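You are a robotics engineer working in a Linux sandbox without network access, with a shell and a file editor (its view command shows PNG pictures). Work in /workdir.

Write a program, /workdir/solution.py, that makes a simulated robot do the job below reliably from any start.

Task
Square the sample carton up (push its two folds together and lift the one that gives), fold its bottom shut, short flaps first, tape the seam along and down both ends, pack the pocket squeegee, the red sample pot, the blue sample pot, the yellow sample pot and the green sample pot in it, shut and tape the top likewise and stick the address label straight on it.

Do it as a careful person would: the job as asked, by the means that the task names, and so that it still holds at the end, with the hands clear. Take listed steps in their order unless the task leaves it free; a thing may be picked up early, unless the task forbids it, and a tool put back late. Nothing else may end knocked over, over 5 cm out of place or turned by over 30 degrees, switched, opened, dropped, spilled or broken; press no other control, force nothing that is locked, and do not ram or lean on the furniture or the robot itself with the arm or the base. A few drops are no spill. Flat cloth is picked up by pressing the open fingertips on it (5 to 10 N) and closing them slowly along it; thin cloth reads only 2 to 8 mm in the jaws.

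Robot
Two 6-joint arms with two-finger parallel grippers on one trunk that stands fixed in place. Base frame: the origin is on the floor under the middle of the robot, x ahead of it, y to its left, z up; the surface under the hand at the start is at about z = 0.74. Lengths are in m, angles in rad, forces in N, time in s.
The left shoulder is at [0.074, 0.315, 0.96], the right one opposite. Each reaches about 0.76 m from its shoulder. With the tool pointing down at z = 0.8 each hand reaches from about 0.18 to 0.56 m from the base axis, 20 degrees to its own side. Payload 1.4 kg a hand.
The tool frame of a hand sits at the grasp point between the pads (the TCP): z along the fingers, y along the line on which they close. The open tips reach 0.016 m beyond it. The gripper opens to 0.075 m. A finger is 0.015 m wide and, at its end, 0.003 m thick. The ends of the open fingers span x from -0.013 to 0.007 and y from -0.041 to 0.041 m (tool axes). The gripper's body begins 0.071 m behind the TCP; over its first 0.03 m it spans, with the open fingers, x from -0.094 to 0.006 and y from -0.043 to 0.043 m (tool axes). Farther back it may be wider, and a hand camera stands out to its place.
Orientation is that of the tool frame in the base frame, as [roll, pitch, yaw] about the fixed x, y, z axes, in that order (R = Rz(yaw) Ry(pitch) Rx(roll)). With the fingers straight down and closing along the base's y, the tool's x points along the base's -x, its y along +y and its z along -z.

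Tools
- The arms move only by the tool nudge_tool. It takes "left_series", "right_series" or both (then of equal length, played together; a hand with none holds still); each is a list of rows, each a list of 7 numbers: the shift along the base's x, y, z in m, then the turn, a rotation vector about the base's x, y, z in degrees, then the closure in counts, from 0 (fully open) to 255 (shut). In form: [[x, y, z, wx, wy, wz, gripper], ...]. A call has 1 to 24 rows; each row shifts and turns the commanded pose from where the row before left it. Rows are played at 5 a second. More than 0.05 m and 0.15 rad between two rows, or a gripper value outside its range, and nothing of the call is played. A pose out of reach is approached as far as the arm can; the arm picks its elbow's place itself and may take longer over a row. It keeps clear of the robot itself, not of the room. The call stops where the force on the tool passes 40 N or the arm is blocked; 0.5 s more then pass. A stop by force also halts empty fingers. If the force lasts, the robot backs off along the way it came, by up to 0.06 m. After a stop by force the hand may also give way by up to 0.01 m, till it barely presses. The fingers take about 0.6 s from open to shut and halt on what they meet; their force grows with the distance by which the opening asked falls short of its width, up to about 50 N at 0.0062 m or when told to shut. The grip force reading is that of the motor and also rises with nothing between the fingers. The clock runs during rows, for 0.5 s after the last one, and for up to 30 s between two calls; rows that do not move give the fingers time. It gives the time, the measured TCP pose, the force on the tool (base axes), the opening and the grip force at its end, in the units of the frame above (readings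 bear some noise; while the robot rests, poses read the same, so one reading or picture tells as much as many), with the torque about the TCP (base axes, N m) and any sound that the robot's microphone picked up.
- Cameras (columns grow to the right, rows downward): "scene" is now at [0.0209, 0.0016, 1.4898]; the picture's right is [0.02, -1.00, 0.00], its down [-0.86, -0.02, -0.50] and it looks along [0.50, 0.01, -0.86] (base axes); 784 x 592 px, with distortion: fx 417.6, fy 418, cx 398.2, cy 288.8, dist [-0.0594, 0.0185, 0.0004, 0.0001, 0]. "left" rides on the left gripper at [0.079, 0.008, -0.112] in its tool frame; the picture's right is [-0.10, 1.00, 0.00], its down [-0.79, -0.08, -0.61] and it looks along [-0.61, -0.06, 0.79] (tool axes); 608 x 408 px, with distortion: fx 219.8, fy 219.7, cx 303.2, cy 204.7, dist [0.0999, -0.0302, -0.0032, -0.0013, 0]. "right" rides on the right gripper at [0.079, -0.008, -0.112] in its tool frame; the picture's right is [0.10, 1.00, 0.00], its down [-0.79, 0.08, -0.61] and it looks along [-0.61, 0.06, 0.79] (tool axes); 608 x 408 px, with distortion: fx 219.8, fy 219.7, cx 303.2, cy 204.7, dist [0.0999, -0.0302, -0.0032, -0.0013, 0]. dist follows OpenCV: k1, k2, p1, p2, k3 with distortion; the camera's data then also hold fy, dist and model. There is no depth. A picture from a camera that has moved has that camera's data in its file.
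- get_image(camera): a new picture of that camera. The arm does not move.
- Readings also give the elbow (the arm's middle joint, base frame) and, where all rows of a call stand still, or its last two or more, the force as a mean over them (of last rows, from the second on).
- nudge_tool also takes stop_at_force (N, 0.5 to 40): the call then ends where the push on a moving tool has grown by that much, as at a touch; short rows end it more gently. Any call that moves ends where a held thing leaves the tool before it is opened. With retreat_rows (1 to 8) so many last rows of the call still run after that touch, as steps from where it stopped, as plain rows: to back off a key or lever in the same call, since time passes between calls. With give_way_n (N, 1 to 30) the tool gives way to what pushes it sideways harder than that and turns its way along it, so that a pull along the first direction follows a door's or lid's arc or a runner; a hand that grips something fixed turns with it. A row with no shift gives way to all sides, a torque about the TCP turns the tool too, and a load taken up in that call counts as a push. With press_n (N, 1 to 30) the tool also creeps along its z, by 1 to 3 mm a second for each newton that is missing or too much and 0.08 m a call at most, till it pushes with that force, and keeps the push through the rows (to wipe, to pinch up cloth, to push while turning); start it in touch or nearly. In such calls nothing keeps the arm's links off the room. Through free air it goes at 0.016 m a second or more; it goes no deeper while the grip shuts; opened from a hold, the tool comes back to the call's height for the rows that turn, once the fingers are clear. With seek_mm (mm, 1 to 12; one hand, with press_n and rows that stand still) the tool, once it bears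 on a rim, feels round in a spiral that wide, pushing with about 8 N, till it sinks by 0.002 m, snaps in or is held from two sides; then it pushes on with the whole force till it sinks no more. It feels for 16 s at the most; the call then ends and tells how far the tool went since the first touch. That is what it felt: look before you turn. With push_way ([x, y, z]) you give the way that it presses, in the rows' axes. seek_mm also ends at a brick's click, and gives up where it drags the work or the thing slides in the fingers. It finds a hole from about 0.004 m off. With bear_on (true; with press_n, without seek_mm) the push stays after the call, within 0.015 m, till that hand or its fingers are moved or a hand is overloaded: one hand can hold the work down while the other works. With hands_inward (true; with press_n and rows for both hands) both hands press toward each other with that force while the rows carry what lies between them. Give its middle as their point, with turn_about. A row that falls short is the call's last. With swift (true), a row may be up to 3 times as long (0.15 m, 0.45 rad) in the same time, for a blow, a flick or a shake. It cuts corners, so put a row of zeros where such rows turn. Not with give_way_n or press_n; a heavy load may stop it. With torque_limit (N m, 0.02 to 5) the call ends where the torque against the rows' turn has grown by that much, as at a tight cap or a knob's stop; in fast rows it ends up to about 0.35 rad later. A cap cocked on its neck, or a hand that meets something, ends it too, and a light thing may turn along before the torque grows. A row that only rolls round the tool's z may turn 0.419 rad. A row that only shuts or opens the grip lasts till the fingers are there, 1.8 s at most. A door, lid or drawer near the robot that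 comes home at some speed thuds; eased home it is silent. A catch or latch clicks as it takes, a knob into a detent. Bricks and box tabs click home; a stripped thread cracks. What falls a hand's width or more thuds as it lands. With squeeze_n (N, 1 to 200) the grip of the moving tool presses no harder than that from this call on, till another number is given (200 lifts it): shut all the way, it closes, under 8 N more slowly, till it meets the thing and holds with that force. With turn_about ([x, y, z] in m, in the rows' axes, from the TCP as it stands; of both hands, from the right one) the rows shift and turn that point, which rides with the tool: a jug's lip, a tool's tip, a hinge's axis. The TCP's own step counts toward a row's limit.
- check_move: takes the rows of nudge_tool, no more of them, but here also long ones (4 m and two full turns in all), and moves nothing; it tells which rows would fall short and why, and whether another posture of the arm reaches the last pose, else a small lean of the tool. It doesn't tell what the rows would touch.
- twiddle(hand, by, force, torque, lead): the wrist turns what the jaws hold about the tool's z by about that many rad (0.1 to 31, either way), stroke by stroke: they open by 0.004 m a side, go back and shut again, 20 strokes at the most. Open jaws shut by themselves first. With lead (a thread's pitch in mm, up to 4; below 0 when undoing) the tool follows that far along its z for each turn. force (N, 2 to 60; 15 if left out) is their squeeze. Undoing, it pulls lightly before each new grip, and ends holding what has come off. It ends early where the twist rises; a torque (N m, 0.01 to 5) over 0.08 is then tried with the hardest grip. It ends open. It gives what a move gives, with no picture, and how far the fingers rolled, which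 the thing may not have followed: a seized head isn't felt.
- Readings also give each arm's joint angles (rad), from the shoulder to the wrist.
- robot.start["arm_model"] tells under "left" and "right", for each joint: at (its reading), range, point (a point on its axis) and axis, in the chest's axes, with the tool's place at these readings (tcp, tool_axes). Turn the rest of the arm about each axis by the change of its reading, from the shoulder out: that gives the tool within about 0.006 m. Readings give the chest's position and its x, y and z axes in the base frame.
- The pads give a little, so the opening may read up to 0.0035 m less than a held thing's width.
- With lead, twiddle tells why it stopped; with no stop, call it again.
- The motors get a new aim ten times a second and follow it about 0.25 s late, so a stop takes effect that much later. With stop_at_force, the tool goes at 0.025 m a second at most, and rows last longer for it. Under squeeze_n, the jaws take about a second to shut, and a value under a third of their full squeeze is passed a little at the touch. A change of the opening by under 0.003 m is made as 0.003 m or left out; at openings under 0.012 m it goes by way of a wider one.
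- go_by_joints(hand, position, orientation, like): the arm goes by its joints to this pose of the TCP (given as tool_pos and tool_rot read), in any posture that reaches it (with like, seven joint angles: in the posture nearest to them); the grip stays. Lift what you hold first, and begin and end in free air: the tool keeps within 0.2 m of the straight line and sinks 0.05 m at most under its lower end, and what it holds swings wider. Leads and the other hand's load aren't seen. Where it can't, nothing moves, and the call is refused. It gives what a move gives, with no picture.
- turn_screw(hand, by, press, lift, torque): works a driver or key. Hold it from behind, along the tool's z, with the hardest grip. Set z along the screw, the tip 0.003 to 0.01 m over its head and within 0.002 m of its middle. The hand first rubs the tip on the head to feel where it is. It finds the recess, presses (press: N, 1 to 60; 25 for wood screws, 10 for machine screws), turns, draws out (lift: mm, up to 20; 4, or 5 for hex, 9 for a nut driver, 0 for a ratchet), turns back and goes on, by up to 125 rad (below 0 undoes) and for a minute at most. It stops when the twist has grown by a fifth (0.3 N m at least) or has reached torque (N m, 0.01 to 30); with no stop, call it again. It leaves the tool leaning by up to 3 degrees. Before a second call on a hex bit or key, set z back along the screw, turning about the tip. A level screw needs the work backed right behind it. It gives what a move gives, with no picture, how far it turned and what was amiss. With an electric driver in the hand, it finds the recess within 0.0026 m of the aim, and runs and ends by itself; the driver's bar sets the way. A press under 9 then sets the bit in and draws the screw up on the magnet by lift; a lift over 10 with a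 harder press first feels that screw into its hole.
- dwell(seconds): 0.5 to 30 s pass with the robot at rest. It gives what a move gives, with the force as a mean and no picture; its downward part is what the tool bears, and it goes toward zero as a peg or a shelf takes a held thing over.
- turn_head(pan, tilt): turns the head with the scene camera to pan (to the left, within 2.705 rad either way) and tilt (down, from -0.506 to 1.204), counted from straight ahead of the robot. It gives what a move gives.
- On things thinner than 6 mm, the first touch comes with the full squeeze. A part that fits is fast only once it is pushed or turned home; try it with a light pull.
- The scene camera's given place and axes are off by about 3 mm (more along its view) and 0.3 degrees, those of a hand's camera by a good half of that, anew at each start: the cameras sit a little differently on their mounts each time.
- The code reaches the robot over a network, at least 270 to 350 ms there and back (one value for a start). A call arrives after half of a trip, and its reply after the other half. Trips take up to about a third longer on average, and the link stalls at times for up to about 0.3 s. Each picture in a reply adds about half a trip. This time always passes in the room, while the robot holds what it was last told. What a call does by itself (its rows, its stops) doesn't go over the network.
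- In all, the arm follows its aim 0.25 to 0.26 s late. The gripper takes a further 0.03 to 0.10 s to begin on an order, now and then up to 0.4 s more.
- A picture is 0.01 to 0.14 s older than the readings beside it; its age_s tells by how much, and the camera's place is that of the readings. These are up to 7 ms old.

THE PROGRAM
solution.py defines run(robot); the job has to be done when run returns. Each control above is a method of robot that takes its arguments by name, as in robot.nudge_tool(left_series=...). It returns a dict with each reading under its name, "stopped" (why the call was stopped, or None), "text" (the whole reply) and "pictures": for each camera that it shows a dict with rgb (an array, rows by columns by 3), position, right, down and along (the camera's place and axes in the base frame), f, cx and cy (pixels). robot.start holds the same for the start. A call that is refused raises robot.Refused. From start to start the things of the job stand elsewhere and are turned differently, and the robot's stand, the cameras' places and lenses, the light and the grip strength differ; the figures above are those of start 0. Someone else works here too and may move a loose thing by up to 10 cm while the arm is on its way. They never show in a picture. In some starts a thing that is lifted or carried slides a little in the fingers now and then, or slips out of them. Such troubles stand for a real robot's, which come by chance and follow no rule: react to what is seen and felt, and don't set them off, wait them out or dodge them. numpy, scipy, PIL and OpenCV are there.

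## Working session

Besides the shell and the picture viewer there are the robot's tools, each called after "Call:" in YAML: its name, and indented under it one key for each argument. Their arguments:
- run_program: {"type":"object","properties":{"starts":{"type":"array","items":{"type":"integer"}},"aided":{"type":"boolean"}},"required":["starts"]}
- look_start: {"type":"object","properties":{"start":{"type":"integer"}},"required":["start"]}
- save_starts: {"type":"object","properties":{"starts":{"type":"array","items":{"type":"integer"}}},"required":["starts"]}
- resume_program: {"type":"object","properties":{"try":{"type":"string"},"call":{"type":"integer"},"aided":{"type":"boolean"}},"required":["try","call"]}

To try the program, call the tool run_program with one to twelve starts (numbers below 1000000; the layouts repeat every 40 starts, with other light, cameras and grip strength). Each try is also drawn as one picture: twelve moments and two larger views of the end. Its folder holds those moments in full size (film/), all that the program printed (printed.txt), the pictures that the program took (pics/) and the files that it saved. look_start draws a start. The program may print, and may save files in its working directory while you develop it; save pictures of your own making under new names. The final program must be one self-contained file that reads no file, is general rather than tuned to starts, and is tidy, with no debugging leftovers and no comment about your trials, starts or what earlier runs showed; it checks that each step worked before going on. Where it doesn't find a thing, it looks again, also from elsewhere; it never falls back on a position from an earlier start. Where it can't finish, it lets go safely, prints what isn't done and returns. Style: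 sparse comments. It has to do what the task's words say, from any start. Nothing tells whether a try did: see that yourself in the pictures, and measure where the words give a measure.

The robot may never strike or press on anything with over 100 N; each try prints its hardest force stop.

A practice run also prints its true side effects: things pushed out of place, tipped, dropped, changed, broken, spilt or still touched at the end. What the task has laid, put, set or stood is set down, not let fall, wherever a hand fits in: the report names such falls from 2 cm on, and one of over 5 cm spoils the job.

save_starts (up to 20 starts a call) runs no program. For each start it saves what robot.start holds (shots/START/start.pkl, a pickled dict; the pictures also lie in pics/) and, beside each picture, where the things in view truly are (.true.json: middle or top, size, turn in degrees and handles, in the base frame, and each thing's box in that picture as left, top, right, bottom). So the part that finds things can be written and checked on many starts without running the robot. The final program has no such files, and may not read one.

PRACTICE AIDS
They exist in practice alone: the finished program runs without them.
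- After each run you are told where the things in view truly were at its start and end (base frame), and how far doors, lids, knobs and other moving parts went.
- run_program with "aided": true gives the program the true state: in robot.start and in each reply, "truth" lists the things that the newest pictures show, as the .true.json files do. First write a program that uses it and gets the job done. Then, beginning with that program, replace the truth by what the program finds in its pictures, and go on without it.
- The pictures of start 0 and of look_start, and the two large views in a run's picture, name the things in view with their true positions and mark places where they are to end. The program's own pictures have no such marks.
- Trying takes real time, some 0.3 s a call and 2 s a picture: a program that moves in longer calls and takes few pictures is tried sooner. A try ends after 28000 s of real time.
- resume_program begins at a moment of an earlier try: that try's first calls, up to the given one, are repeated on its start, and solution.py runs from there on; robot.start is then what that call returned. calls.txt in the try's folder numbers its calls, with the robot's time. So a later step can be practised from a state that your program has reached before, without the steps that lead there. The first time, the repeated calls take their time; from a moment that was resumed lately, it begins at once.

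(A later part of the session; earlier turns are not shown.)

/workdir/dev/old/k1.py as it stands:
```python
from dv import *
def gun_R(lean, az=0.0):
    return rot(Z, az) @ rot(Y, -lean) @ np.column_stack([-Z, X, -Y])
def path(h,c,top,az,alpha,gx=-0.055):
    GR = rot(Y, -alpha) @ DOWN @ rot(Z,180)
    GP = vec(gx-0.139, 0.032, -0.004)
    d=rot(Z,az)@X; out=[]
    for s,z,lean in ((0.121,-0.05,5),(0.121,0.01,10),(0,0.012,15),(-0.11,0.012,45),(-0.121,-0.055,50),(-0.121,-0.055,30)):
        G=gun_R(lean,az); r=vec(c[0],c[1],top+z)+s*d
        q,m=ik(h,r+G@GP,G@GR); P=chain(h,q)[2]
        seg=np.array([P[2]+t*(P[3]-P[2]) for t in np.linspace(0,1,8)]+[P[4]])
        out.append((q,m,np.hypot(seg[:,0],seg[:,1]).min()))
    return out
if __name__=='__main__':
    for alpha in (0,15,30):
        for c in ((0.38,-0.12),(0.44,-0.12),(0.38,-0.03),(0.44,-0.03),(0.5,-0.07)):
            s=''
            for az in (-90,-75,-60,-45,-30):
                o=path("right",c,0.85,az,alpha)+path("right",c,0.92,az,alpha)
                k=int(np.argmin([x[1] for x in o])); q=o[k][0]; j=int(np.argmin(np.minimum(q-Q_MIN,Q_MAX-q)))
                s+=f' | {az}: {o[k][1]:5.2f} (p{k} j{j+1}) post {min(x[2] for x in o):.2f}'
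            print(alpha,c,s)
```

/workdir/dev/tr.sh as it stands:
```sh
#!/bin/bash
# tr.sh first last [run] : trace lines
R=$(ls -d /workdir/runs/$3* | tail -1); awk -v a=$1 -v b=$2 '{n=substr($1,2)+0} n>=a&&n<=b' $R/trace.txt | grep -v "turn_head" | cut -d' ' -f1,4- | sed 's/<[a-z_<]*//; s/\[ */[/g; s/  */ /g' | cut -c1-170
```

```bash
cd /workdir/dev; cat room.py poses.py
```

```text
def beads(a, b, radius, count):
    return np.c_[np.linspace(a, b, count), np.full(count, radius)]


def finger_beads():
    z = np.linspace(0.0145, -0.068, 9)
    thick = np.interp(z, (-0.05, -0.012, 0.016), (0.022, 0.006, 0.003))
    back = np.interp(z, (-0.068, -0.038, -0.009, 0.016), (-0.075, -0.056, -0.033, -0.013))
    return np.concatenate([beads((0.007 - t / 2, t / 2, z), (x + t / 2, t / 2, z), t / 2, 4) for z, t, x in zip(z, thick, back)])


FINGER = finger_beads()
PALM = np.concatenate([beads((-0.009, y, -0.086), (-0.079, y, -0.086), 0.016, 4) for y in (-0.028, 0, 0.028)] + [
    beads((-0.044, 0, -0.115), (-0.044, 0, -0.166), 0.032, 3), beads((-0.01, 0, -0.135), (0.07, 0, -0.122), 0.007, 6), [(0.083, 0, -0.117, 0.019)]])
LINKS = np.array([(0, t, 1 - t, 0) for t in (0, 0.5)] + [(1 - t, t, 0, 0) for t in np.linspace(0, 0.9, 8)] + [(0, 0, 1 - t, t) for t in (0.5, 1)])
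NOTHING = np.zeros((0, 4))
TIP = vec(-0.003, 0, 0.016)


def carried(balls, p, R):
    return np.c_[p + balls[:, :3] @ R.T, balls[:, 3]]


def arm_beads(h, pose, width=0.0, load=NOTHING):
    """Balls (x, y, z, radius) that cover the load and the fingers, and those that cover the rest of the arm."""
    finger = FINGER + vec(0, width / 2, 0, 0)
    _, _, P, axes = chain(h, ik(h, *pose[:2])[0])
    links = np.c_[LINKS @ (P[2], P[3], P[4], P[4] + 0.075 * SIDE[h] * axes[4]), np.full(len(LINKS), 0.04)]
    return carried(np.r_[load, finger, finger * vec(1, -1, 1, 1)], *pose[:2]), np.r_[carried(PALM, *pose[:2]), links]


class Blocks:
    """Boxes (middle, axes, half sizes, rounding about their z) to keep clear of."""

    def __init__(self, blocks):
        self.middle, self.R, self.half, self.rounding = map(np.array, zip(*blocks))

    def clearance(self, balls):
        d, r = abs((balls[:, :3] - self.middle[:, None]) @ self.R) - self.half[:, None], self.rounding[:, None]

        def outside(a, b):
            return np.hypot(np.maximum(a, 0), np.maximum(b, 0)) + np.minimum(np.maximum(a, b), 0)
        return (outside(outside(d[..., 0] + r, d[..., 1] + r) - r, d[..., 2]) - balls[:, 3]).min()


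def between(a, b):
    return (cdist(a[:, :3], b[:, :3]) - a[:, None, 3] - b[None, :, 3]).min()


def standing_at(x):
    return vec(x[0], x[1], TABLE), rot(Z, x[2])


class Room:
    """What stands where, and how the arms get about in between."""

    def __init__(self, body):
        self.body, self.things, self.known, self.edge = body, {}, {}, 0.0
        self.held = {h: NOTHING for h in SIDE}
        self.fixed = [(vec(0.02, 0, 0.872), np.eye(3), vec(0.155, 0.43, 0.03), 0.0), (vec(0, 0, 1.2), np.eye(3), vec(0.05, 0.05, 0.32), 0.05)]

    def add_poster(self, ends):
        u = unit(vec(*ends[1] - ends[0], 0))
        R = frame(rot(u, 15) @ Z, u)
        self.fixed.append((vec(*ends.mean(0), TABLE) + R @ vec(0, -0.02, 0.14), R, vec(max(np.linalg.norm(ends[1] - ends[0]) / 2, 0.21), 0.02, 0.145), 0.0))

    def solids(self, skip=()):
        for name, (shape, x) in self.things.items():
            if self.known.get(name, (None,))[0] is not x:
                self.known[name] = x, shape.blocks(x)
        return [block for name in self.things if name not in skip for block in self.known[name][1]]

    def blocks(self, skip=()):
        return self.fixed + self.solids(skip)

    def judge(self, h, skip=(), width=0.0, load=NOTHING, more=(), apart=False):
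        """A function that tells how much room, in m, a pose leaves; 0.1 rad to a joint's limit counts as 0.01 m."""
        blocks = Blocks(self.blocks(skip) + list(more))
        other = OTHER[h]
        beside = np.concatenate(arm_beads(other, self.body.pose(other), self.body.width(other), self.held[other]))

        def room(pose):
            tips, arm = arm_beads(h, pose, width, load)
            balls = np.r_[tips, arm]
            return min(0.1 * self.body.margin(h, pose), blocks.clearance(balls), (arm[:, 2] - arm[:, 3]).min() - TABLE,
                       between(balls, beside) if apart else 1.0)
        return room

    def spare(self, stations, widths=(0.0, 0.0), loads=(NOTHING, NOTHING)):
        """The least room that the left and the right hand have, beside the carton, at these stations."""
        blocks, least = Blocks(self.blocks(['carton'])), 1.0
        for station in stations:
            arms = []
            for h, pose in station.items():
                tips, arm = arm_beads(h, pose, widths[h == 'right'], loads[h == 'right'])
                arms.append(np.r_[tips, arm])
                least = min(least, 0.1 * self.body.margin(h, pose), blocks.clearance(arms[-1]), (arm[:, 2] - arm[:, 3]).min() - TABLE)
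            if len(arms) == 2:
                least = min(least, between(*arms) + 0.004)
        return least

    def route(self, h, goal):
        """Poses through free air to the goal, straight in the joints or by a detour."""
        cal, width = self.body.cal[h], max(self.body.width(h), self.body.opening(h))
        room = self.judge(h, width=width, load=self.held[h], apart=True, more=[(vec(0.6, 0, TABLE - 0.1), np.eye(3), vec(1, 1, 0.1), 0.0)])
        ends = self.body.aim(h), goal
        q0, q1 = (np.clip(cal.joints(*pose[:2])[0], Q_MIN + 0.07, Q_MAX - 0.07) for pose in ends)
        tight = [room(pose) for pose in ends]
        rng, detours = np.random.default_rng(0), []
        for _ in range(150):
            shares = np.sort(rng.uniform(0, 1, rng.integers(1, 3))).round(rng.integers(0, 2))
            raised = vec(0, -0.25, -0.1, 0.1, 0, 0) + vec(0.25, 0.2, 0.25, 0.35, 0.25, 0.2) * rng.normal(size=(len(shares), 6))
            detours.append([q0, *np.clip(q0 + shares[:, None] * (q1 - q0) + raised * rng.uniform(0.3, 1.5), Q_MIN + vec(0.25, 0.25, 0.6, 0.25, 0.25, 0.25), Q_MAX - 0.25), q1])
        best = -1.0, None
        for way in [[q0, q1]] + sorted(detours, key=lambda w: np.linalg.norm(np.diff(w, axis=0), axis=1).sum()):
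            stations = np.concatenate([np.linspace(a, b, int(abs(b - a).max() / 0.085) + 2)[1:] for a, b in zip(way, way[1:])])
            worst = 1.0
            for q in rng.permutation(stations):
                need = min(0.015, *(t + 0.02 * np.linalg.norm(q - e) for t, e in zip(tight, (q0, q1))))
                worst = min(worst, room(cal.true(*chain(h, q)[:2])) - need)
                if worst < best[0]:
                    break
            if worst > best[0]:
                best = worst, stations
            if worst > -0.003:
                break
        return [cal.true(*chain(h, q)[:2]) for q in best[1][:-1]] + [goal], best[0]

    def travel(self, **goals):
        """Takes the hands through free air, together if their ways stay apart."""
        self.body.relax(*goals)
        ways = {h: self.route(h, goal) for h, goal in goals.items()}
        if len(ways) == 2:
            n = max(len(way) for way, _ in ways.values())
            even = {h: way + way[-1:] * (n - len(way)) for h, (way, _) in ways.items()}
            gaps = [between(*(np.concatenate(arm_beads(h, even[h][k], self.body.width(h), self.held[h])) for h in SIDE)) for k in range(n)]
            if min(gaps) > min(0.03, gaps[0] - 0.003, gaps[-1] - 0.003) and min(spare for _, spare in ways.values()) > -0.01:
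                return self.arrive(even)
            for h in sorted(ways, key=lambda h: -ways[h][1]):
                self.travel(**{h: goals[h]})
        else:
            self.arrive({h: way for h, (way, _) in ways.items()})

    def arrive(self, ways):
        for attempt in range(3):
            if self.body.move(**ways, step=0.049, turn=0.148):
                return
            for h in ways:
                self.body.anchor(h)
            ways = {h: self.route(h, way[-1])[0] for h, way in ways.items()}
        raise Trouble('an arm is blocked')


def climb(worth, start, scale, rounds=150, enough=np.inf):
    """The numbers near start that are worth the most."""
    rng, best = np.random.default_rng(0), vec(*start)
    most = worth(best)
    for size in np.geomspace(1.0, 0.06, rounds):
        if most > enough:
            break
        trial = best + size * vec(*scale) * rng.normal(size=len(best)) * (rng.random(len(best)) < 0.75)
        value = worth(trial)
        if value > most:
            best, most = trial, value
    return best


def eased(room, pose, pivot, shift=0.0, enough=0.012):
    """The pose, turned about a point of the tool and shifted sideways as little as gives it enough room."""
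    point = pose[0] + pose[1] @ pivot

    def bent(d):
        R = expm(0.15 * d[:3]) @ pose[1]
        return point + shift * vec(d[3], d[4], 0) - R @ pivot, R
    return bent(climb(lambda d: min(room(bent(d)), enough) - 0.0006 * np.linalg.norm(d), np.zeros(5), np.ones(5), 130, enough - 1e-4))


def way_up(room, pose, height, pivot=TIP, step=0.028):
    """Poses that lead up from this one, bent as far as the reach and the things around ask."""
    way, count = [pose[:2]], int(np.ceil(height / step))
    for k in range(count):
        way.append(eased(room, shifted(way[-1], height / count * Z), pivot, 0.005, min(0.014, room(pose) + 0.003 * (k + 1))))
    return way


FORWARD = {0: 0.126, 90: 0.0785, 180: 0.0528}
ROLLER, ROLLER_RADIUS = vec(0.139, -0.049, 0), 0.012
HUB, GUN_HEIGHT = vec(0.036, 0.009, 0), 0.029
GRIP_AT, GRIP = vec(-0.055, -0.017, -0.006), rot(Y, -15) @ DOWN @ rot(Z, 180)
GUN_BEADS = np.r_[beads((-0.143, -0.017, 0), (-0.03, -0.017, 0), 0.016, 7), [(0.128, -0.04, 0, 0.027), (0.09, -0.02, 0, 0.027)],
                  np.c_[HUB + ring_edges(0.03)[:, 0], np.full(8, 0.029)]]
RIM = Shape([((s * 0.083, 0, 0.006), (0.003, 0.125, 0.006)) for s in (-1, 1)] + [((0, s * 0.123, 0.006), (0.085, 0.003, 0.006)) for s in (-1, 1)])
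WELL = Shape([((s * 0.1245, 0, 0.09), (0.02, 0.115, 0.09)) for s in (-1, 1)] + [((0, s * 0.0945, 0.09), (0.145, 0.02, 0.09)) for s in (-1, 1)])
POT_BEADS = np.c_[np.concatenate([ring_edges(0.024).reshape(-1, 3)[::3] + z * Z for z in (0.007, 0.043)]), np.full(32, 0.003)]
SQUEEGEE_BEADS = np.concatenate([beads((-0.042, y, z), (0.042, y, z), 0.003, 7) for y in (-0.024, 0, 0.024) for z in (0.007, 0.023)])


def held_by(pose, balls):
    """Balls in the axes of a tool."""
    return np.c_[(balls[:, :3] - pose[0]) @ pose[1], balls[:, 3]]


def outline(roll, x):
    points = Carton(roll).points(np.array([x], float))[0][:, ::5].reshape(-1, 3)[::2]
    return np.c_[points, np.full(len(points), 0.004)]


def axes_of(x, height=0.0):
    """The carton's middle at a height over the table, its long axis (to the right) and its short one (away)."""
    o, C = standing_at(x)
    return o + height * Z, C[:, 0], C[:, 1]


def leaning(toward, deg, camera):
    """Tool axes for fingers that point down while the hand leans toward a level direction."""
    a = np.radians(deg)
    return frame(-unit(toward) * np.sin(a) - Z * np.cos(a), camera)


def touch(point, R, force=(0, 0, 0), tip=TIP):
    return pressing((point - R @ tip, R), force, point)


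def homeward(h, point):
    return vec(0.06 - point[0], 0.3 * SIDE[h] - point[1], 0)


def dragging(x, force=0.0, height=0.0):
    """Both closed hands on the flat carton, leaning sideways, where the fingertips grip best."""
    o, u, _ = axes_of(x, 0.012 + height)
    points = {h: o - 0.1 * SIDE[h] * u for h in SIDE}
    return {h: touch(p, leaning(homeward(h, p), np.interp(np.linalg.norm(homeward(h, p)), (0.25, 0.65), (15, 48)), SIDE[h] * cross(homeward(h, p), Z)), -force * Z)
            for h, p in points.items()}


def tube(x, along, across, height):
    """A point given from the middle of the wall on which the carton lies."""
    o, u, w = axes_of(x, height)
    return o + (along - 0.075 * np.cos(np.radians(x[3]))) * u + across * w


def backstop(x, lean, height=-0.003, gap=0.0):
    """The closed left hand on the table against the left fold."""
    _, u, w = axes_of(x)
    return touch(tube(x, -0.107 - gap, -0.015, height), leaning(-u, lean, -w))


def scooping(x, along, height, opening, slope=40):
    """The right hand's lower fingertip at the flat carton's right fold."""
    _, u, w = axes_of(x)
    R = leaning(u, 90 - slope, -w)
    return touch(tube(x, along, -0.032, height), R, tip=TIP - np.sign(R[2, 1]) * (opening / 2 + 0.003) * Y)


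def squeezing(x, length):
    """The lifted right fold between the open fingers, at that distance from the left fold."""
    along, height = vec(-0.105, 0) + length * rot(Z, 20)[:2, 0] - 0.087 * rot(Z, 35)[:2, 0]
    return scooping(x, along, height, 0.075, 35)


def shearing(x, angle, force=0.0, gap=0.0):
    """Upright closed fingers that push the right fold toward the left one, with the walls at that angle."""
    _, u, w = axes_of(x)
    a = np.radians(angle)
    fold = tube(x, 0.105 + 0.152 * np.cos(a), -0.025, 0.004 + 0.152 * np.sin(a))
    inward = unit(tube(x, -0.105, -0.025, 0) - fold)
    point = fold - gap * inward
    return pressing((point + 0.009 * u - min(0.016, fold[2] - TABLE - 0.02) * Z, frame(-Z, -w)), force * inward, point)


def on_tube(x, angle, down=0.0, over=0.0, height=0.0):
    """The closed right hand on the upper wall, pushing down the side walls, which stand at that angle, and across them."""
    _, u, w = axes_of(x)
    up = rot(w, -angle) @ u
    return touch(tube(x, 0.065, -0.01, 0.005 + height) + 0.152 * up, leaning(u, 38, -w), over * cross(up, w) - down * up)


def clamp(x, height, pitch, force=0.0, gap=0.0):
    """Both closed hands on the middles of the end walls."""
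    c, u, w = axes_of(x, height)
    return {h: touch(c - SIDE[h] * (HALF_L + gap) * u, rot(u, pitch) @ leaning(-SIDE[h] * u, 42, -w), force * SIDE[h] * u) for h in SIDE}


def on_short_flap(h, rim, angle, moment=0.0):
    c, u, w = rim
    n, a = -SIDE[h] * u, np.radians(angle)
    out, lever = n * np.cos(a) + Z * np.sin(a), np.interp(angle, (80, 135), (0.06, 0.042))
    point = c + HALF_L * n + lever * (Z * np.cos(a) - n * np.sin(a)) + 0.003 * out - 0.032 * w
    return touch(point, leaning(n, np.interp(angle, (0, 90, 135), (35, 28, 16)), -w), -moment / lever * out)


def on_flap_root(rim, down=0.0, away=0.0, height=0.0):
    """The right hand on the folded short flap at its end, near the crease."""
    c, u, w = rim
    lean = unit(u - 0.6 * w)
    return touch(c + 0.086 * u - 0.028 * w + height * Z, leaning(lean, 40, cross(lean, Z)), away * w - down * Z)


def on_long_flap(rim, side, along, angle, moment, R, pull=0.0):
    """A fingertip on the far (1) or the near (-1) long flap. R makes the tool's axes from the way out of the flap."""
    c, u, w = rim
    n, a = side * w, np.radians(angle)
    out, up = n * np.cos(a) + Z * np.sin(a), Z * np.cos(a) - n * np.sin(a)
    point = c + 0.004 * Z + along * u + HALF_W * n + 0.058 * up + 0.003 * out
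    return touch(point, R(out), -moment / 0.058 * (out + 0.3 * np.cos(a) * up) - pull * n, vec(-0.003, 0, 0.017))


def on_near_flap(rim, angle, moment=0.0):
    return on_long_flap(rim, -1, 0.03, angle, moment, lambda out: leaning(-rim[2], np.interp(angle, (30, 88), (20, 30)), -rim[1]))


def on_far_flap(rim, angle, moment=0.0):
    """The left hand rolls with the flap, so that the side of its fingertip, which grips best, stays on it."""
    z = leaning(rot(Z, -np.interp(angle, (20, 70), (38, 12))) @ -rim[1], np.interp(angle, (0, 20, 45, 70), (73, 67, 54, 44)), X)[:, 2]
    return on_long_flap(rim, 1, 0.06, angle, moment, lambda out: frame(z, cross(out, z)))


def holding_far_flap(rim, angle, moment=0.0, pull=0.0):
    """The left hand turned so that the near flap can pass it."""
    R = leaning(rot(Z, -np.interp(angle, (45, 88), (28, 16))) @ -rim[1], np.interp(angle, (45, 88), (55, 47)), -rim[2])
    return on_long_flap(rim, 1, 0.0, angle, moment, lambda out: R, pull)


def on_seam(top, force=0.0, height=0.0):
    """The open left hand with a finger on each long flap."""
    c, u, _ = top
    return touch(c - 0.04 * u + height * Z, leaning(-u, 45, -u), -force * Z, vec(0.007, 0, 0.016))


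def on_corner(top, force=0.0, height=0.0):
    c, u, w = top
    return touch(c - 0.07 * u + 0.054 * w + height * Z, leaning(w - u, 58, rot(Z, 187) @ u), -force * Z, vec(0.004, 0, 0.016))


def rolling(top, along, height, lean, force=(0, 0, 0)):
    """The gun nose down with its roller there, to lay tape from the right end to the left."""
    c, u, w = top
    point, G = c + along * u + height * Z, rot(w, -lean) @ np.column_stack([-Z, u, -w])
    return pressing((point + G @ (GRIP_AT - ROLLER), G @ GRIP), force, point)


def on_handle(x, turn=0.0, grip=GRIP):
    o, G = standing_at(x)
    return o + G @ GRIP_AT + GUN_HEIGHT * Z, rot(Z, turn) @ G @ grip


def pinching(point, along, dip, turn):
    """The right hand on the near end of a label that runs that way."""
    across = cross(Z, along)
    return touch(point, rot(across, dip) @ rot(Z, turn) @ frame(along, across))


def laying(middle, along, height, turn):
    """The hand with the label, whose far end lies in its place."""
    return pinching(middle + (0.057 - np.sqrt(0.1 ** 2 - min(height, 0.064) ** 2)) * along + height * Z, along, 25, turn)


def on_label(h, middle, u, along, force=0.0, height=0.0):
    n = -SIDE[h] * u
    return touch(middle + along * n + height * Z, leaning(n, 45, n), -force * Z, vec(0.007, 0, 0.016))
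```

```bash
cd /workdir/dev; cat pack.py dbg.py; sed -n 344,354p job.py
```

```text
PINCH = vec(-0.003, 0, 0.008)
FLOOR = 0.008
# Place in the carton (along, across), then the hand's turn, roll and pitch there, and the way in which to pack tight.
SLOTS = {'squeegee': ((-0.04, 0, 10, 0, 2), (-1, 0)),
         'red': ((0.072, 0.036, 14, 15, 42), (0.8, 0.6)), 'blue': ((0.072, -0.036, -14, -15, 42), (0.8, -0.6)),
         'yellow': ((0.016, 0.036, 0, 15, 6), (0.8, 0.6)), 'green': ((0.016, -0.036, 0, -15, 6), (0.8, -0.6))}
LABEL = Shape([((0, 0, 0.1063), (0.057, 0.038, 0.0003))])


def tilted(turn, roll, pitch):
    return rot(Z, turn) @ rot(X, roll) @ rot(Y, -pitch) @ DOWN


def aligned(name, x, turn):
    """The thing's place with the turn that it takes on between jaws of that turn."""
    return vec(x[0], x[1], turn if name in POTS else turn + (x[2] - turn + 90) // 180 * 180)


def gripping(name, x, turn, roll, pitch):
    o, C = standing_at(x)
    R = tilted(turn, roll, pitch)
    if name in POTS:
        return o + 0.037 * Z - R @ PINCH, R
    ahead = C[:, 0] * np.sign(C[:, 0] @ rot(Z, turn)[:, 0])
    return o + 0.033 * ahead + (0.016 + 0.03 * abs(R[2, 1])) * Z - R @ PINCH, R


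def beads_of(name, x):
    return carried(POT_BEADS if name in POTS else SQUEEGEE_BEADS, *standing_at(x))


class Job(Folder):
    """Packs and labels the carton."""

    def plan_grip(self, name, x, pitch):
        """The hand's turn, roll and pitch for a thing, as near to that pitch as there is room, and that room."""
        room = self.room.judge('left', [name], 0.068)

        def worth(d):
            askew = abs(aligned(name, x, d[0])[2] - x[2]) % 360 if name not in POTS else 0.0
            askew = min(askew, 360 - askew)
            return (min(room(gripping(name, x, *d)), 0.006) - 0.00002 * (abs(d[2] - pitch) + askew + 3 * abs(d[1]))
                    - 0.0005 * (max(0, abs(d[2] - pitch) - 12) / 8 + max(0, askew - 20) + max(0, abs(d[1]) - 15)))
        turns = range(-110, 111, 20) if name in POTS else (x[2] + 90) % 180 - 90 + vec(-180, 0, 180)
        radial = heading(-homeward('left', x))
        starts = sorted(((t, 0, p) for t in turns for p in (pitch, pitch + 12, 30)), key=lambda d: 1e-6 * abs(d[0] - radial) - worth(d))
        best = max((climb(worth, d, (15, 5, 8), 90, 0.0059) for d in starts[:2]), key=worth)
        return best, room(gripping(name, x, *best))

    def pick(self, name, pitch):
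        """Lifts a thing with the left hand. Gives the hand's angles, or nothing if the thing did not come along."""
        body, plans = self.body, []

        def grasp(x):
            plans.append(self.plan_grip(name, x, pitch)[0])
            return gripping(name, x, *plans[-1])
        pose = self.hover('left', name, grasp, 0.068)
        body.jaws(left=0, rows=7, squeeze_n=14)
        x = aligned(name, self.things.pop(name)[1], plans[-1][0])
        self.room.held['left'] = held_by(pose, beads_of(name, x))
        self.upright = pose[1].T @ rot(Z, x[2])
        self.rise(0.08, 'left', skip=['tray'])
        return plans[-1] if self.has_hold() else None

    def has_hold(self):
        if 0.044 < self.body.width('left') < 0.062:
            return True
        self.room.held['left'] = NOTHING
        return False

    def release(self, opening):
        self.body.jaws(left=opening)
        self.room.held['left'] = NOTHING

    def bring_near(self, name, angles, pitch):
        """Sets the held thing down where the hand can take it anew at that pitch."""
        room, load, spots = self.room.judge('left', width=0.068), self.room.held['left'], []
        blocks = Blocks(self.room.blocks())
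        for reach in np.arange(0.28, 0.5, 0.025):
            for turn in range(-50, 61, 6):
                x = vec(*vec(0.06, 0.3) + reach * rot(Z, turn)[:2, 0], turn)
                gaps = blocks.clearance(beads_of(name, x)) - 0.01, 0.3 * (x[0] - self.room.edge - 0.05)
                if min(gaps) > 0:
                    spots.append((min(*gaps, room(gripping(name, x, turn, *angles[1:])), room(gripping(name, x, turn, 0, pitch)), 0.015) - 0.00002 * abs(turn), x))
        if not spots:
            raise Trouble(f'no free place to take the {name} anew')
        x = max(spots, key=lambda spot: spot[0])[1]
        pose = shifted(gripping(name, x, x[2], *angles[1:]), -0.003 * Z)
        ways = self.ways_up({'left': pose}, 0.085)
        self.room.travel(left=ways['left'][-1])
        if self.has_hold():
            self.descend({'left': ways['left'][1:]})
            self.body.move(left=pose, step=0.008)
            self.things[name] = SHAPES[name], vec(*(pose[0] + pose[1] @ load[:, :3].mean(0))[:2], heading((pose[1] @ self.upright)[:, 0]))
            self.release(0.068)
            self.rise(0.08, 'left', skip=[name])
            return True
        return False

    def inside(self, x):
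        """The carton's walls and flaps, and what has been packed."""
        o, C = standing_at(x)
        return WELL.blocks(x[:3]) + [(p + 0.004 * Z, *rest) for name, y in self.packed.items()
                                     for p, *rest in SHAPES[name].blocks((*(o + C @ vec(y[0], y[1], 0))[:2], x[2] + y[2]))]

    def plan_release(self, name, x):
        """Poses that lead up from where the held thing is set down in the carton, and its place there."""
        (start, pull), load, (o, C) = SLOTS[name], self.room.held['left'], standing_at(x)
        around = self.inside(x)
        room, blocks = self.room.judge('left', ['carton'], 0.061, more=around), Blocks(around)

        def pose_at(d):
            R = C @ tilted(*d[2:])
            balls = carried(load, np.zeros(3), R)
            return o + C @ vec(d[0], d[1], FLOOR) - vec(*balls[:, :2].mean(0), (balls[:, 2] - balls[:, 3]).min()), R

        def worth(d):
            pose = pose_at(d)
            tilt = np.degrees(np.arccos(min(1.0, (pose[1] @ self.upright)[2, 2])))
            tight = min(room(pose) - 0.004, 0) + min(blocks.clearance(carried(load, *pose)) - 0.002, 0)
            return 4 * tight + d[:2] @ pull - 0.0001 * tilt - 0.002 * max(0, tilt - 18) - (name not in POTS) * 0.2 * abs(d[1])
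        d = start
        for size in (1.0, 0.4):
            d = climb(worth, d, size * vec(0.008, 0.008, 10, 6, 6), 250)
        pose = pose_at(d)
        way = way_up(self.room.judge('left', ['carton'], 0.061, load, around), pose, 0.19, PINCH, 0.021)
        return way, vec(d[0], d[1], heading((C.T @ pose[1] @ self.upright)[:, 0]))

    def put_in(self, name):
        body = self.body
        for _ in range(4):
            x = self.carton
            way, place = self.plan_release(name, x)
            self.room.travel(left=way[-1])
            if self.in_place():
                break
            self.park('left')
            self.see_carton()
        if not self.has_hold():
            return False
        for part in (way[5:], way[2:6]):
            self.descend({'left': part})
        if not self.has_hold():
            body.move(left=way[3:], step=0.025)
            return False
        nudge = standing_at(x)[1] @ vec(*SLOTS[name][1], 0) * 0.003
        body.move(left=[way[1], way[0], shifted(way[0], nudge)], step=0.008)
        self.release(0.062)
        body.move(left=way[1:], step=0.02)
        view = body.look('left')
        self.park('left')
        x = self.see_carton()
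        o, C = standing_at(x)
        view.p = view.p - 0.004 * Z
        seen, share = fit(view, SHAPES[name], (*(o + C @ vec(place[0], place[1], 0))[:2], x[2] + place[2]), (0.015, 0.015, 0 if name in POTS else 12), self.inside(x))
        self.packed[name] = vec(*(C.T @ (standing_at(seen)[0] - o))[:2], seen[2] - x[2]) if share > 0.5 else place
        return True

    def packing_room(self, x):
        o, C = standing_at(x)
        poses = [touch(o + C @ vec(s, w, height), C @ tilted(0, 400 * w, pitch))
                 for s, w, height, pitch in ((-0.01, 0, 0.012, 0), (0.015, 0, 0.09, 6), (0.02, 0.036, 0.03, 4), (0.02, -0.036, 0.03, 4), (0.075, 0, 0.03, 42))]
        return self.room.spare([{'left': pose} for pose in poses])

    def pack(self, name):
        pitch = SLOTS[name][0][4]
        self.arrange(self.packing_room, (0.36, -0.04, -62))
        for _ in range(6):
            angles = self.pick(name, pitch)
            if angles is None:
                self.search('left', name)
            elif abs(angles[2] - pitch) > 16 or abs(angles[1]) > 8:
                if not self.bring_near(name, angles, pitch):
                    self.search('left', name)
            elif self.put_in(name):
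                return self.body.jaws(left=0, rows=1, squeeze_n=200)
            else:
                self.search('left', name)
        raise Trouble(f'the {name} could not be packed')

    def label_grip(self, x, more=()):
        """The room for the hand at the label's end, and its dip and turn."""
        o, C = standing_at(x)
        room = self.room.judge('right', ['feeder', 'carton'], 0.03, more=[FEEDER.blocks(x)[0], *more])
        options = [(min(0.008, *(room(pinching(o + 0.075 * Z - back * C[:, 1], C[:, 1], dip, turn)) for back in (0.043, 0.088)))
                    - 0.00005 * (abs(dip - 28) + abs(turn - 9)), dip, turn) for dip in (28, 36, 44) for turn in (9, 0, 22, -12)]
        return max(options)

    def label_place(self, x):
        c, u, w = self.top(x)
        return c - 0.034 * w, u

    def labelling_room(self, x):
        middle, u = self.label_place(x)
        o, C = standing_at(self.things['feeder'][1])
        _, dip, turn = self.grip_for_label
        hand = np.concatenate(arm_beads('right', pinching(o + 0.075 * Z - 0.07 * C[:, 1], C[:, 1], dip, turn), 0.03))
        stations = [{'right': laying(middle, -u, 0.075, turn)}, {'right': shifted(laying(middle, -u, 0.008, turn), 0.03 * u)},
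                    {h: on_label(h, middle, u, 0.05, 5) for h in SIDE}]
        return min(self.room.spare(stations, (0.045, 0.045)), Blocks(Carton(270).blocks(x)).clearance(hand) - 0.01)

    def peel(self):
        body = self.body
        for _ in range(3):
            self.search('right', 'feeder')
            o, C = standing_at(self.things['feeder'][1])
            _, dip, turn = self.label_grip(self.things['feeder'][1], Carton(270).blocks(self.carton))
            along, end = C[:, 1], o + 0.075 * Z - 0.043 * C[:, 1]
            body.jaws(right=0.04, rows=1)
            ways = self.ways_up({'right': pinching(end - 0.03 * along, along, dip, turn)}, 0.08)
            self.room.travel(right=ways['right'][-1])
            self.descend(ways)
            body.move(right=pinching(end, along, dip, turn), step=0.01)
            body.settle('right')
            body.jaws(right=0)
            body.move(right=[pinching(end - back * along + up * Z, along, dip, turn) for back, up in ((0.012, 0.003), (0.03, 0.012), (0.045, 0.04), (0.045, 0.08))], step=0.006)
            body.move(right=pinching(end - 0.045 * along + 0.16 * Z, along, 30, turn), step=0.015)
            if self.holds_label():
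                return turn
        raise Trouble('the label could not be peeled off')

    def holds_label(self):
        self.body.look('right')
        return True

    def label(self):
        body = self.body
        self.grip_for_label = self.label_grip(self.things['feeder'][1])
        self.arrange(self.labelling_room, (0.41, -0.06, -90))
        turn = self.peel()
        p, R = pinching(np.zeros(3), X, 25, turn)
        self.room.held['right'] = held_by((p, R), np.concatenate([beads((0.02, y, -0.01), (0.075, y, -0.062), 0.012, 4) for y in (-0.03, 0, 0.03)]))

        def over(x):
            middle, u = self.label_place(x)
            return {'right': laying(middle, -u, 0.08, turn)}
        middle, u = self.label_place(self.begin(over, 0.04))
        body.move(right=[laying(middle, -u, height, turn) for height in (0.062, 0.045, 0.025, 0.008)], step=0.006)
        self.room.held['right'] = NOTHING
        body.jaws(left=0.045, rows=1)
        self.room.travel(left=on_label('left', middle, u, 0.02, 0, 0.07))
        body.move(left=on_label('left', middle, u, 0.02, 0, 0.015))
        body.settle('left')
        body.follow([{'left': on_label('left', middle, u, 0.02, force)} for force in (2, 5)], limit=4, yielding=['left'], step=0.008)
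        body.jaws(right=0.012)
        body.move(right=[shifted(laying(middle, -u, 0.01, turn), 0.03 * u), shifted(laying(middle, -u, 0.05, turn), 0.035 * u)], step=0.008)
        body.jaws(right=0.045, rows=1)
        body.move(right=[on_label('right', middle, u, 0.03, 0, 0.06), on_label('right', middle, u, 0.012, 0, 0.02)], step=0.025)
        body.settle('right')
        body.follow([{'left': on_label('left', middle, u, 0.02, 5), 'right': on_label('right', middle, u, 0.012, 5)}] +
                    [{h: on_label(h, middle, u, along, 5) for h in SIDE} for along in (0.025, 0.038, 0.052)], limit=4, yielding=SIDE, step=0.008)
        body.let_up(*SIDE)
        self.finish(0.06)

    def let_go(self):
        self.park()

    def steps(self):
        closing = [('fold the short {} flaps', self.fold_short), ('fold the long {} flaps', self.fold_long), ('tape the {}', self.tape)]
        return ([('look round', self.take_stock), ('square the carton', self.square_up), ('turn it bottom up', self.roll_over)]
                + [(text.format('bottom'), step) for text, step in closing] + [('lay it on its side', self.roll_over), ('stand it upright', self.roll_over)]
                + [(f'pack the {name}' + ' pot' * (name in POTS), lambda name=name: self.pack(name)) for name in SLOTS]
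                + [(text.format('top'), step) for text, step in closing] + [('stick the label on', self.label)])


def run(robot):
    job = Job(robot)
    steps = job.steps()
    for i, (_, step) in enumerate(steps):
        try:
            step()
        except (Trouble, robot.Refused) as trouble:
            job.let_go()
            print(f'Stopped, as {trouble}. Not done:', '; '.join(text for text, _ in steps[i:]))
            return


import pickle, time, os, sys, traceback
np.set_printoptions(precision=4, suppress=True, linewidth=200)
LOG = open('log.txt', 'w')
RESUME, STOP, T0 = None, 99, time.time()


def log(*a):
    print(*a, file=LOG, flush=True)


class Counted:
    def __init__(self, robot, n=0):
        self._r, self.n, self.start, self.Refused = robot, n, robot.start, robot.Refused
        self.truth = {t['name']: t for t in robot.start.get('truth') or []}
        self.fresh = []

    def __getattr__(self, name):
        f = getattr(self._r, name)

        def g(**kw):
            r = f(**kw)
            self.n += 1
            if r.get('truth'):
                self.fresh = [t['name'] for t in r['truth']]
                self.truth.update({t['name']: t for t in r['truth']})
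            if name != 'get_image':
                extra = [l[:150] for l in r['text'].split('\n') if not l.startswith(('time_s', 'left_', 'right_', 'chest', 'head pan', 'left joints', 'right joints', 'stops so far', 'heard: rip'))]
                if any(extra):
                    log(f'  #{self.n} {name}', extra)
                TRACE.write(f'#{self.n} {name} {sys._getframe(2).f_code.co_name} {callers()} {state(JOB.body, r)} {"RIP" * ("rip" in r["text"].split())}\n'); TRACE.flush()
            return r
        return g


TRACE = open('trace.txt', 'w')


def callers():
    f, out = sys._getframe(2), []
    while f:
        if isinstance(f.f_locals.get('self'), Bench) and not f.f_code.co_name.startswith(('_', '<')): out.append(f.f_code.co_name)
        f = f.f_back
    return '<'.join(out[:3])


def state(b, r):
    b.last, s = r if 'left_tool_pos' in r else b.last, ''
    for h in SIDE:
        (p, R), (p0, R0) = b.pose(h), b.aim(h)
        if np.linalg.norm(p0 - PARK[h][0]) > .01:
            s += f' | {h[0]} {(p * 1000).round().astype(int)} lag {((p - p0) * 1000).round().astype(int)} {np.degrees(np.linalg.norm(logm(R @ R0.T))):.0f}d F {np.array(b.last[h + "_force"]).round().astype(int)} w{b.width(h) * 1000:.0f}'
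    return f't={b.last["time_s"]:.0f}' + s


def _wrap(owner, name, after):
    f = owner[name] if isinstance(owner, dict) else getattr(owner, name)

    def _g(*a, **k):
        r = f(*a, **k)
        after(r, *a, **k)
        return r
    owner.__setitem__(name, _g) if isinstance(owner, dict) else setattr(owner, name, _g)


def _saved(v, b, camera='scene'):
    v.n = n = b.robot.n; b.robot.view = v
    v.truth = {k: b.robot.truth[k] for k in b.robot.fresh}
    os.makedirs('v', exist_ok=True)
    v.things = {k: (getattr(s, 'roll', None), x) for k, (s, x) in JOB.things.items()}
    pickle.dump(v.__dict__, open(f'v/{n:04d}_{camera}.pkl', 'wb'))


def truth_of(view):
    T = view.truth
    ang = ' '.join(''.join(w[0] for w in k[14:].split()).replace('f', 'F', 1 if 'front' in k else 0).rstrip('f') + f"={T[k]['now']:.0f}" for k in sorted(T) if 'now' in T[k] and abs(T[k]['now']) > 1.5)
    P = {k[14:].split()[0]: vec(*T[k]['centre']) for k in T if k.endswith('wall')}
    if 'sample carton' in T: P['front'] = vec(*T['sample carton']['centre'])
    for a, b, turn in (('left', 'right', 0), ('front', 'back', None)):
        if a in P and b in P:
            return f'{((P[a] + P[b]) * 500).round().astype(int)} {heading(P[b] - P[a]):.1f} {ang}'
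    return ang


def fx(x):
    return '[' + ' '.join(f'{v:.0f}' for v in np.multiply(x[:2], 1000)) + ' ' + ' '.join(f'{v:.1f}' if i < 2 else f'{v:.0f}' for i, v in enumerate(x[2:])) + ']'


SHARES = []
_wrap(Body, 'look', _saved)
_wrap(Bench, 'look', lambda v, job, *a: callers().split('<')[0] not in ('locate', 'views', 'calibrate', 'take_stock') and log(f'  #{v.n} look', truth_of(v)))
_wrap(globals(), 'fit', lambda r, *a, **k: SHARES.append(round(r[1], 2)))


def _located(r, job, pan=None, **free):
    view = job.body.robot.view
    if callers().startswith('in_place') and r[1] > SEEN and abs((r[0] - job.carton)[:2]).max() < .003: return
    log(f'  #{view.n} {callers().split("<")[0]} {fx(r[0])} {r[1]:.2f} {"" if r[1] > SEEN else "NOT FOUND"} | T {truth_of(view)}'); SHARES.clear()


TRUE_NAME = {'gun': 'red tape gun', 'feeder': 'address label', 'squeegee': 'pocket squeegee', 'tray': 'goods tray', **{c: c + ' sample pot' for c in POTS}}


def off(job, name):
    t, x = job.body.robot.truth.get(TRUE_NAME[name]), job.things[name][1]
    return f'{name} {fx(x)}' + (f' err {fx((*(x[:2] - t["centre"][:2]), ((x[2] - t["yaw"] + 180) % 360 - 180) * (name not in POTS)))}' if t else '')


def _moved(r, b, left=None, right=None, **kw):
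    for h, w in (('left', left), ('right', right)):
        if w is None: continue
        w = w if isinstance(w, list) else [w]
        ms = [b.cal[h].joints(*p[:2]) for p in w]
        k = int(np.argmin([m for _, m in ms])); q, m = ms[k]
        if m < 0.055:
            log(f'  !! #{b.robot.n} {callers()} {h} margin {m:.2f} at {k}/{len(w)} j{int(np.argmin(np.minimum(q - Q_MIN, Q_MAX - q))) + 1}')


def _arranged(r, job, need, usual):
    log(f'  arranged {fx(job.carton[:3])} need {need(job.carton) * 1000:.0f} stand {job.standing_room(job.roll, job.carton) * 1000:.0f}')


def _packed(r, job, name):
    o, C = standing_at(job.carton); T = job.body.robot.truth
    log(f'  put_in {r} {SHARES}', {k: (fx(y), fx((*(C.T @ (vec(*T[TRUE_NAME[k]]['centre']) - o))[:2], T[TRUE_NAME[k]]['centre'][2] * 1000, T[TRUE_NAME[k]]['tilt'])) if TRUE_NAME[k] in T else '') for k, y in job.packed.items()})


def _released(r, job, name, x):
    way, place = r; C = standing_at(x)[1]
    room = job.room.judge('left', ['carton'], 0.061, job.room.held['left'], job.inside(x))
    log(f'  release {fx(place)} hand {Rotation.from_matrix(C.T @ way[0][1] @ DOWN).as_euler("ZXY", degrees=True).round() * (1, 1, -1)} room {[round(room(p) * 1000) for p in way]}')


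_wrap(Bench, 'locate', _located)
_wrap(Bench, 'search', lambda r, job, h, *names: log('  search', '; '.join(off(job, n) for n in names)))
_wrap(Bench, 'arrange', _arranged)
_wrap(Folder, 'hover', lambda r, job, h, name, *a: log(f'  #{job.body.robot.n} hover', off(job, name), SHARES[-1:]))
_wrap(Job, 'plan_grip', lambda r, job, name, *a: log(f'  grip {name} {r[0].round()} room {r[1] * 1000:.0f}'))
_wrap(Job, 'plan_release', _released)
_wrap(Job, 'put_in', _packed)
_wrap(Body, 'move', _moved)
_wrap(Room, 'route', lambda r, room, h, goal: r[1] < -0.004 and log(f'  !! route {h} {callers()} {r[1] * 1000:.0f}'))


def keep(job, i):
    b = job.body
    d = {k: v for k, v in b.__dict__.items() if k not in ('robot', 'cal', 'last')}
    more = {k: v for k, v in job.__dict__.items() if k not in ('body', 'room', 'things')}
    more['backdrops'] = {p: {**v.__dict__, 'slopes': {}} for p, v in job.backdrops.items()}
    things = {k: (getattr(s, 'roll', None), x) for k, (s, x) in job.things.items()}
    room = {k: v for k, v in job.room.__dict__.items() if k not in ('body', 'things', 'known')}
    pickle.dump((d, {h: c.x for h, c in b.cal.items()}, b.robot.n, b.robot.truth, more, things, room), open(f'state_{i}.pkl', 'wb'))


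def run(robot):
    global JOB
    JOB = job = Job(Counted(robot))
    b, first = job.body, 0
    if RESUME:
        first = RESUME[1]
        d, cal, b.robot.n, b.robot.truth, more, things, room = pickle.load(open(f'/workdir/runs/{RESUME[0]}/state_{first}.pkl', 'rb'))
        b.__dict__.update(d); job.__dict__.update(more); job.room.__dict__.update(room)
        b.cal = {h: Calibration(h, x) for h, x in cal.items()}
        for p in PANS:
            v = View.__new__(View); v.__dict__.update(more['backdrops'][p] if 'backdrops' in more else pickle.load(open('/workdir/runs/048_start16/v/0036_scene.pkl', 'rb')))
            if 'backdrops' not in more: v.backdrop = None; backdrop(v, v.things['carton'][1])
            job.backdrops[p] = v
        job.things.update({k: (SHAPES[k] if r is None else Carton(r), x) for k, (r, x) in things.items()})
    for i, (text, step) in list(enumerate(job.steps()))[first:STOP]:
        keep(job, i)
        log(f'== {i} {text} call {b.robot.n} t={b.last["time_s"]:.0f} real {time.time() - T0:.0f}')
        try:
            step()
            if i == 0: log('  edge', round(job.room.edge, 3), 'poster', [p[0].round(3) for p in job.room.fixed[2:]])
        except Exception:
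            log(traceback.format_exc()[-900:])
            return
    keep(job, i + 1)
    log(f'== end call {b.robot.n} t={b.last["time_s"]:.0f} real {time.time() - T0:.0f}')
        if braced:
            body.move(left=[backstop(x, 48, 0.004, -0.002), backstop(x, 48, gap=-0.002)], step=0.006)
        body.move(right=[on_tube(x, x[3], force) for force in (0, 12)], step=0.008)
        if braced:
            lead(np.arange(x[3] + 5, 101, 6))
            body.move(left=[backstop(x, 48, 0.004, 0.02), backstop(x, 60, 0.06, 0.07)], step=0.015)
            self.park('left')
        first = 98 if braced else x[3]
        lead([*np.linspace(first, angle, int(abs(angle - first) / 7) + 2)[1:], angle])
        self.look()
        body.wait(seconds)
```

```bash
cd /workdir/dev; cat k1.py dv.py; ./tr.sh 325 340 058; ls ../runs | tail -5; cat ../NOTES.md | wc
```

```text
from dv import *
cal={h:Calibration(h) for h in SIDE}
def rep(h,p,roll,y,oth):
    b=np.concatenate(arm_beads(h,p)); far=b[np.linalg.norm(b[:,:3]-(p[0]+p[1]@TIP),axis=1)>.03]
    return f"{cal[h].joints(*p[:2])[1]:.2f}/{1000*Blocks(Carton(roll).blocks(y)).clearance(far):.0f}/{1000*between(b,np.concatenate(arm_beads(OTHER[h],oth))):.0f}"
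for roll in (90,270):
  x=vec(.44,-.05,-53,90,0,90,0,90); rim=axes_of(x,MIDDLE[roll]+.047)
  Y_=lambda n,f: np.r_[x[:4],max(n,0),90,max(f,0),90]
  print(roll,'far',*[rep('left',on_far_flap(rim,a,.4),roll,Y_(0,a),on_flap_root(rim)) for a in (-22,0,20,40,55,70,88)])
  print(roll,'hold',*[rep('left',holding_far_flap(rim,a,.4),roll,Y_(0,max(a,45)),on_near_flap(rim,-22)) for a in (20,30,45,55,70,88)])
  print(roll,'hold2',*[rep('left',holding_far_flap(rim,88,.4),roll,Y_(a,88),on_near_flap(rim,a)) for a in (0,20,30,45,55,70,88)])
  print(roll,'near',*[rep('right',on_near_flap(rim,a,.4),roll,Y_(a,88),holding_far_flap(rim,88)) for a in (-22,0,20,45,70,88)])
import os, pickle, json, sys, glob, time
for _f in ('kin','cam','arms','see','find','room','poses','job','pack'): exec(open(f'/workdir/dev/{_f}.py').read())
np.set_printoptions(precision=4,suppress=True,linewidth=160)
def load(path):
    pic,last,truth=pickle.load(open(path,'rb'))
    return View(pic),last,{t['name']:t for t in (truth or [])}
def lv(run,n):
    f=glob.glob(f'/workdir/runs/{run}*/v/{n:04d}_*.pkl')[0]
    v=View.__new__(View); v.__dict__.update(pickle.load(open(f,'rb'))); v.free,v.slopes,v.backdrop=None,{},None; return v
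def start_view(s,cam='scene'):
    d=pickle.load(open(f'/workdir/shots/{s}/start.pkl','rb')); v=View(d['pictures'][cam]); v.name=cam; v.given=v.p,v.R
    v.hands={h:(np.array(d[h+'_tool_pos']),Rotation.from_euler('xyz',d[h+'_tool_rot']).as_matrix(),d[h+'_gripper_width']) for h in SIDE}
    v.truth={t['name']:t for t in json.load(open(f'/workdir/shots/{s}/pics/000_{cam}.true.json'))['things']}
    return v
def ortho(v,o,ex,ey,ur,vr,res=0.0005,grid=0.01,gain=1.0):
    us=np.arange(ur[0],ur[1]-1e-9,res); vs=np.arange(vr[1],vr[0]+1e-9,-res)
    P=o+us[None,:,None]*ex+vs[:,None,None]*ey
    px=v.project(P).astype(np.float32)
    im=cv2.remap(v.rgb,px[...,0],px[...,1],cv2.INTER_CUBIC)[...,::-1]
    im=(255*(im/255.)**(1/gain)).astype(np.uint8).copy()
    if grid:
        for u in np.arange(np.ceil(ur[0]/grid)*grid,ur[1],grid):
            for w in np.arange(np.ceil(vr[0]/grid)*grid,vr[1],grid):
                c=(int(round((u-ur[0])/res)),int(round((vr[1]-w)/res)))
                big=abs(u/grid/5-round(u/grid/5))<.01 and abs(w/grid/5-round(w/grid/5))<.01
                cv2.circle(im,c,2 if big else 1 if grid/res>25 else 0,(255,255,0),-1)
                if big: cv2.putText(im,f'{u*1000:.0f},{w*1000:.0f}',(c[0]+3,c[1]-3),0,0.33,(255,255,0),1,cv2.LINE_AA)
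    return im
def sheet(name,ims,cols):
    H=max(a.shape[0] for a in ims);W=max(a.shape[1] for a in ims)
    ims=[cv2.copyMakeBorder(a,0,H-a.shape[0],0,W-a.shape[1],0) for a in ims]
    while len(ims)%cols: ims.append(np.zeros_like(ims[0]))
    cv2.imwrite('/workdir/pics/'+name+'.png',np.vstack([np.hstack(ims[i:i+cols]) for i in range(0,len(ims),cols)]))
#325 lay_tape t=742 | l [437 55 925] lag [-2 1 -4] 1d F [-5 2 10] w0 | r [440 -47 1131] lag [-2 1 4] 0d F [2 -1 6] w22 
#326 lay_tape t=744 | l [437 55 925] lag [-1 1 -4] 1d F [-1 2 12] w0 | r [440 -47 1131] lag [-2 1 4] 0d F [1 -1 6] w22 
#327 lay_tape t=744 | l [437 55 925] lag [-1 1 -4] 1d F [0 2 12] w0 | r [435 -43 1130] lag [-2 -1 4] 0d F [1 0 6] w22 
#328 lay_tape t=746 | l [437 55 925] lag [-1 1 -4] 1d F [-1 2 12] w0 | r [420 -20 1129] lag [0 0 4] 1d F [-1 -2 4] w22 RIP
#329 lay_tape t=748 | l [437 55 925] lag [-1 1 -4] 1d F [-1 1 12] w0 | r [403 2 1127] lag [-1 0 3] 0d F [3 -1 5] w22 RIP
#330 lay_tape t=750 | l [437 55 925] lag [-1 1 -4] 1d F [0 1 13] w0 | r [380 31 1123] lag [-1 0 3] 0d F [0 -5 2] w22 RIP
#331 lay_tape t=752 | l [437 55 925] lag [-1 1 -4] 1d F [0 0 12] w0 | r [360 59 1117] lag [1 -1 2] 0d F [-1 -4 3] w22 RIP
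#332 lay_tape t=754 | l [437 55 925] lag [-1 1 -4] 1d F [-1 2 11] w0 | r [336 88 1111] lag [-1 0 2] 0d F [0 -5 0] w22 RIP
#333 lay_tape t=755 | l [437 55 925] lag [-1 1 -4] 1d F [-1 1 12] w0 | r [324 106 1106] lag [2 -3 3] 1d F [0 -2 2] w22 RIP
#334 lay_tape t=758 | l [438 57 925] lag [0 3 -4] 1d F [0 0 12] w0 | r [311 114 1093] lag [21 -36 0] 9d F [2 -12 -9] w22 
#335 lay_tape t=759 | l [438 57 925] lag [0 3 -4] 1d F [-1 0 12] w0 | r [310 114 1093] lag [21 -36 0] 9d F [4 -8 -6] w22 
#336 lay_tape t=760 | l [438 57 925] lag [0 3 -4] 1d F [0 1 12] w0 | r [310 114 1093] lag [23 -39 30] 9d F [3 -7 -5] w22 
#337 lay_tape t=761 | l [438 57 925] lag [0 3 -4] 1d F [-1 0 11] w0 | r [310 114 1093] lag [19 -34 30] 9d F [4 -7 -7] w22 
#338 lay_tape t=762 | l [438 57 925] lag [0 3 -4] 1d F [0 1 11] w0 | r [310 114 1093] lag [11 -23 66] 10d F [4 -8 -5] w22 
#339 lay_tape t=764 | l [438 57 925] lag [0 3 -4] 1d F [0 1 11] w0 | r [310 114 1093] lag [-33 34 -82] 33d F [3 -8 -7] w22 
#340 lay_tape t=765 | l [439 57 925] lag [0 3 -4] 1d F [-1 1 11] w0 | r [312 114 1094] lag [-216 274 -92] 37d F [3 -4 -6] w22 
054_start16
055_start16
056_start16
057_start16
058_start16
     59    1913   10747
```

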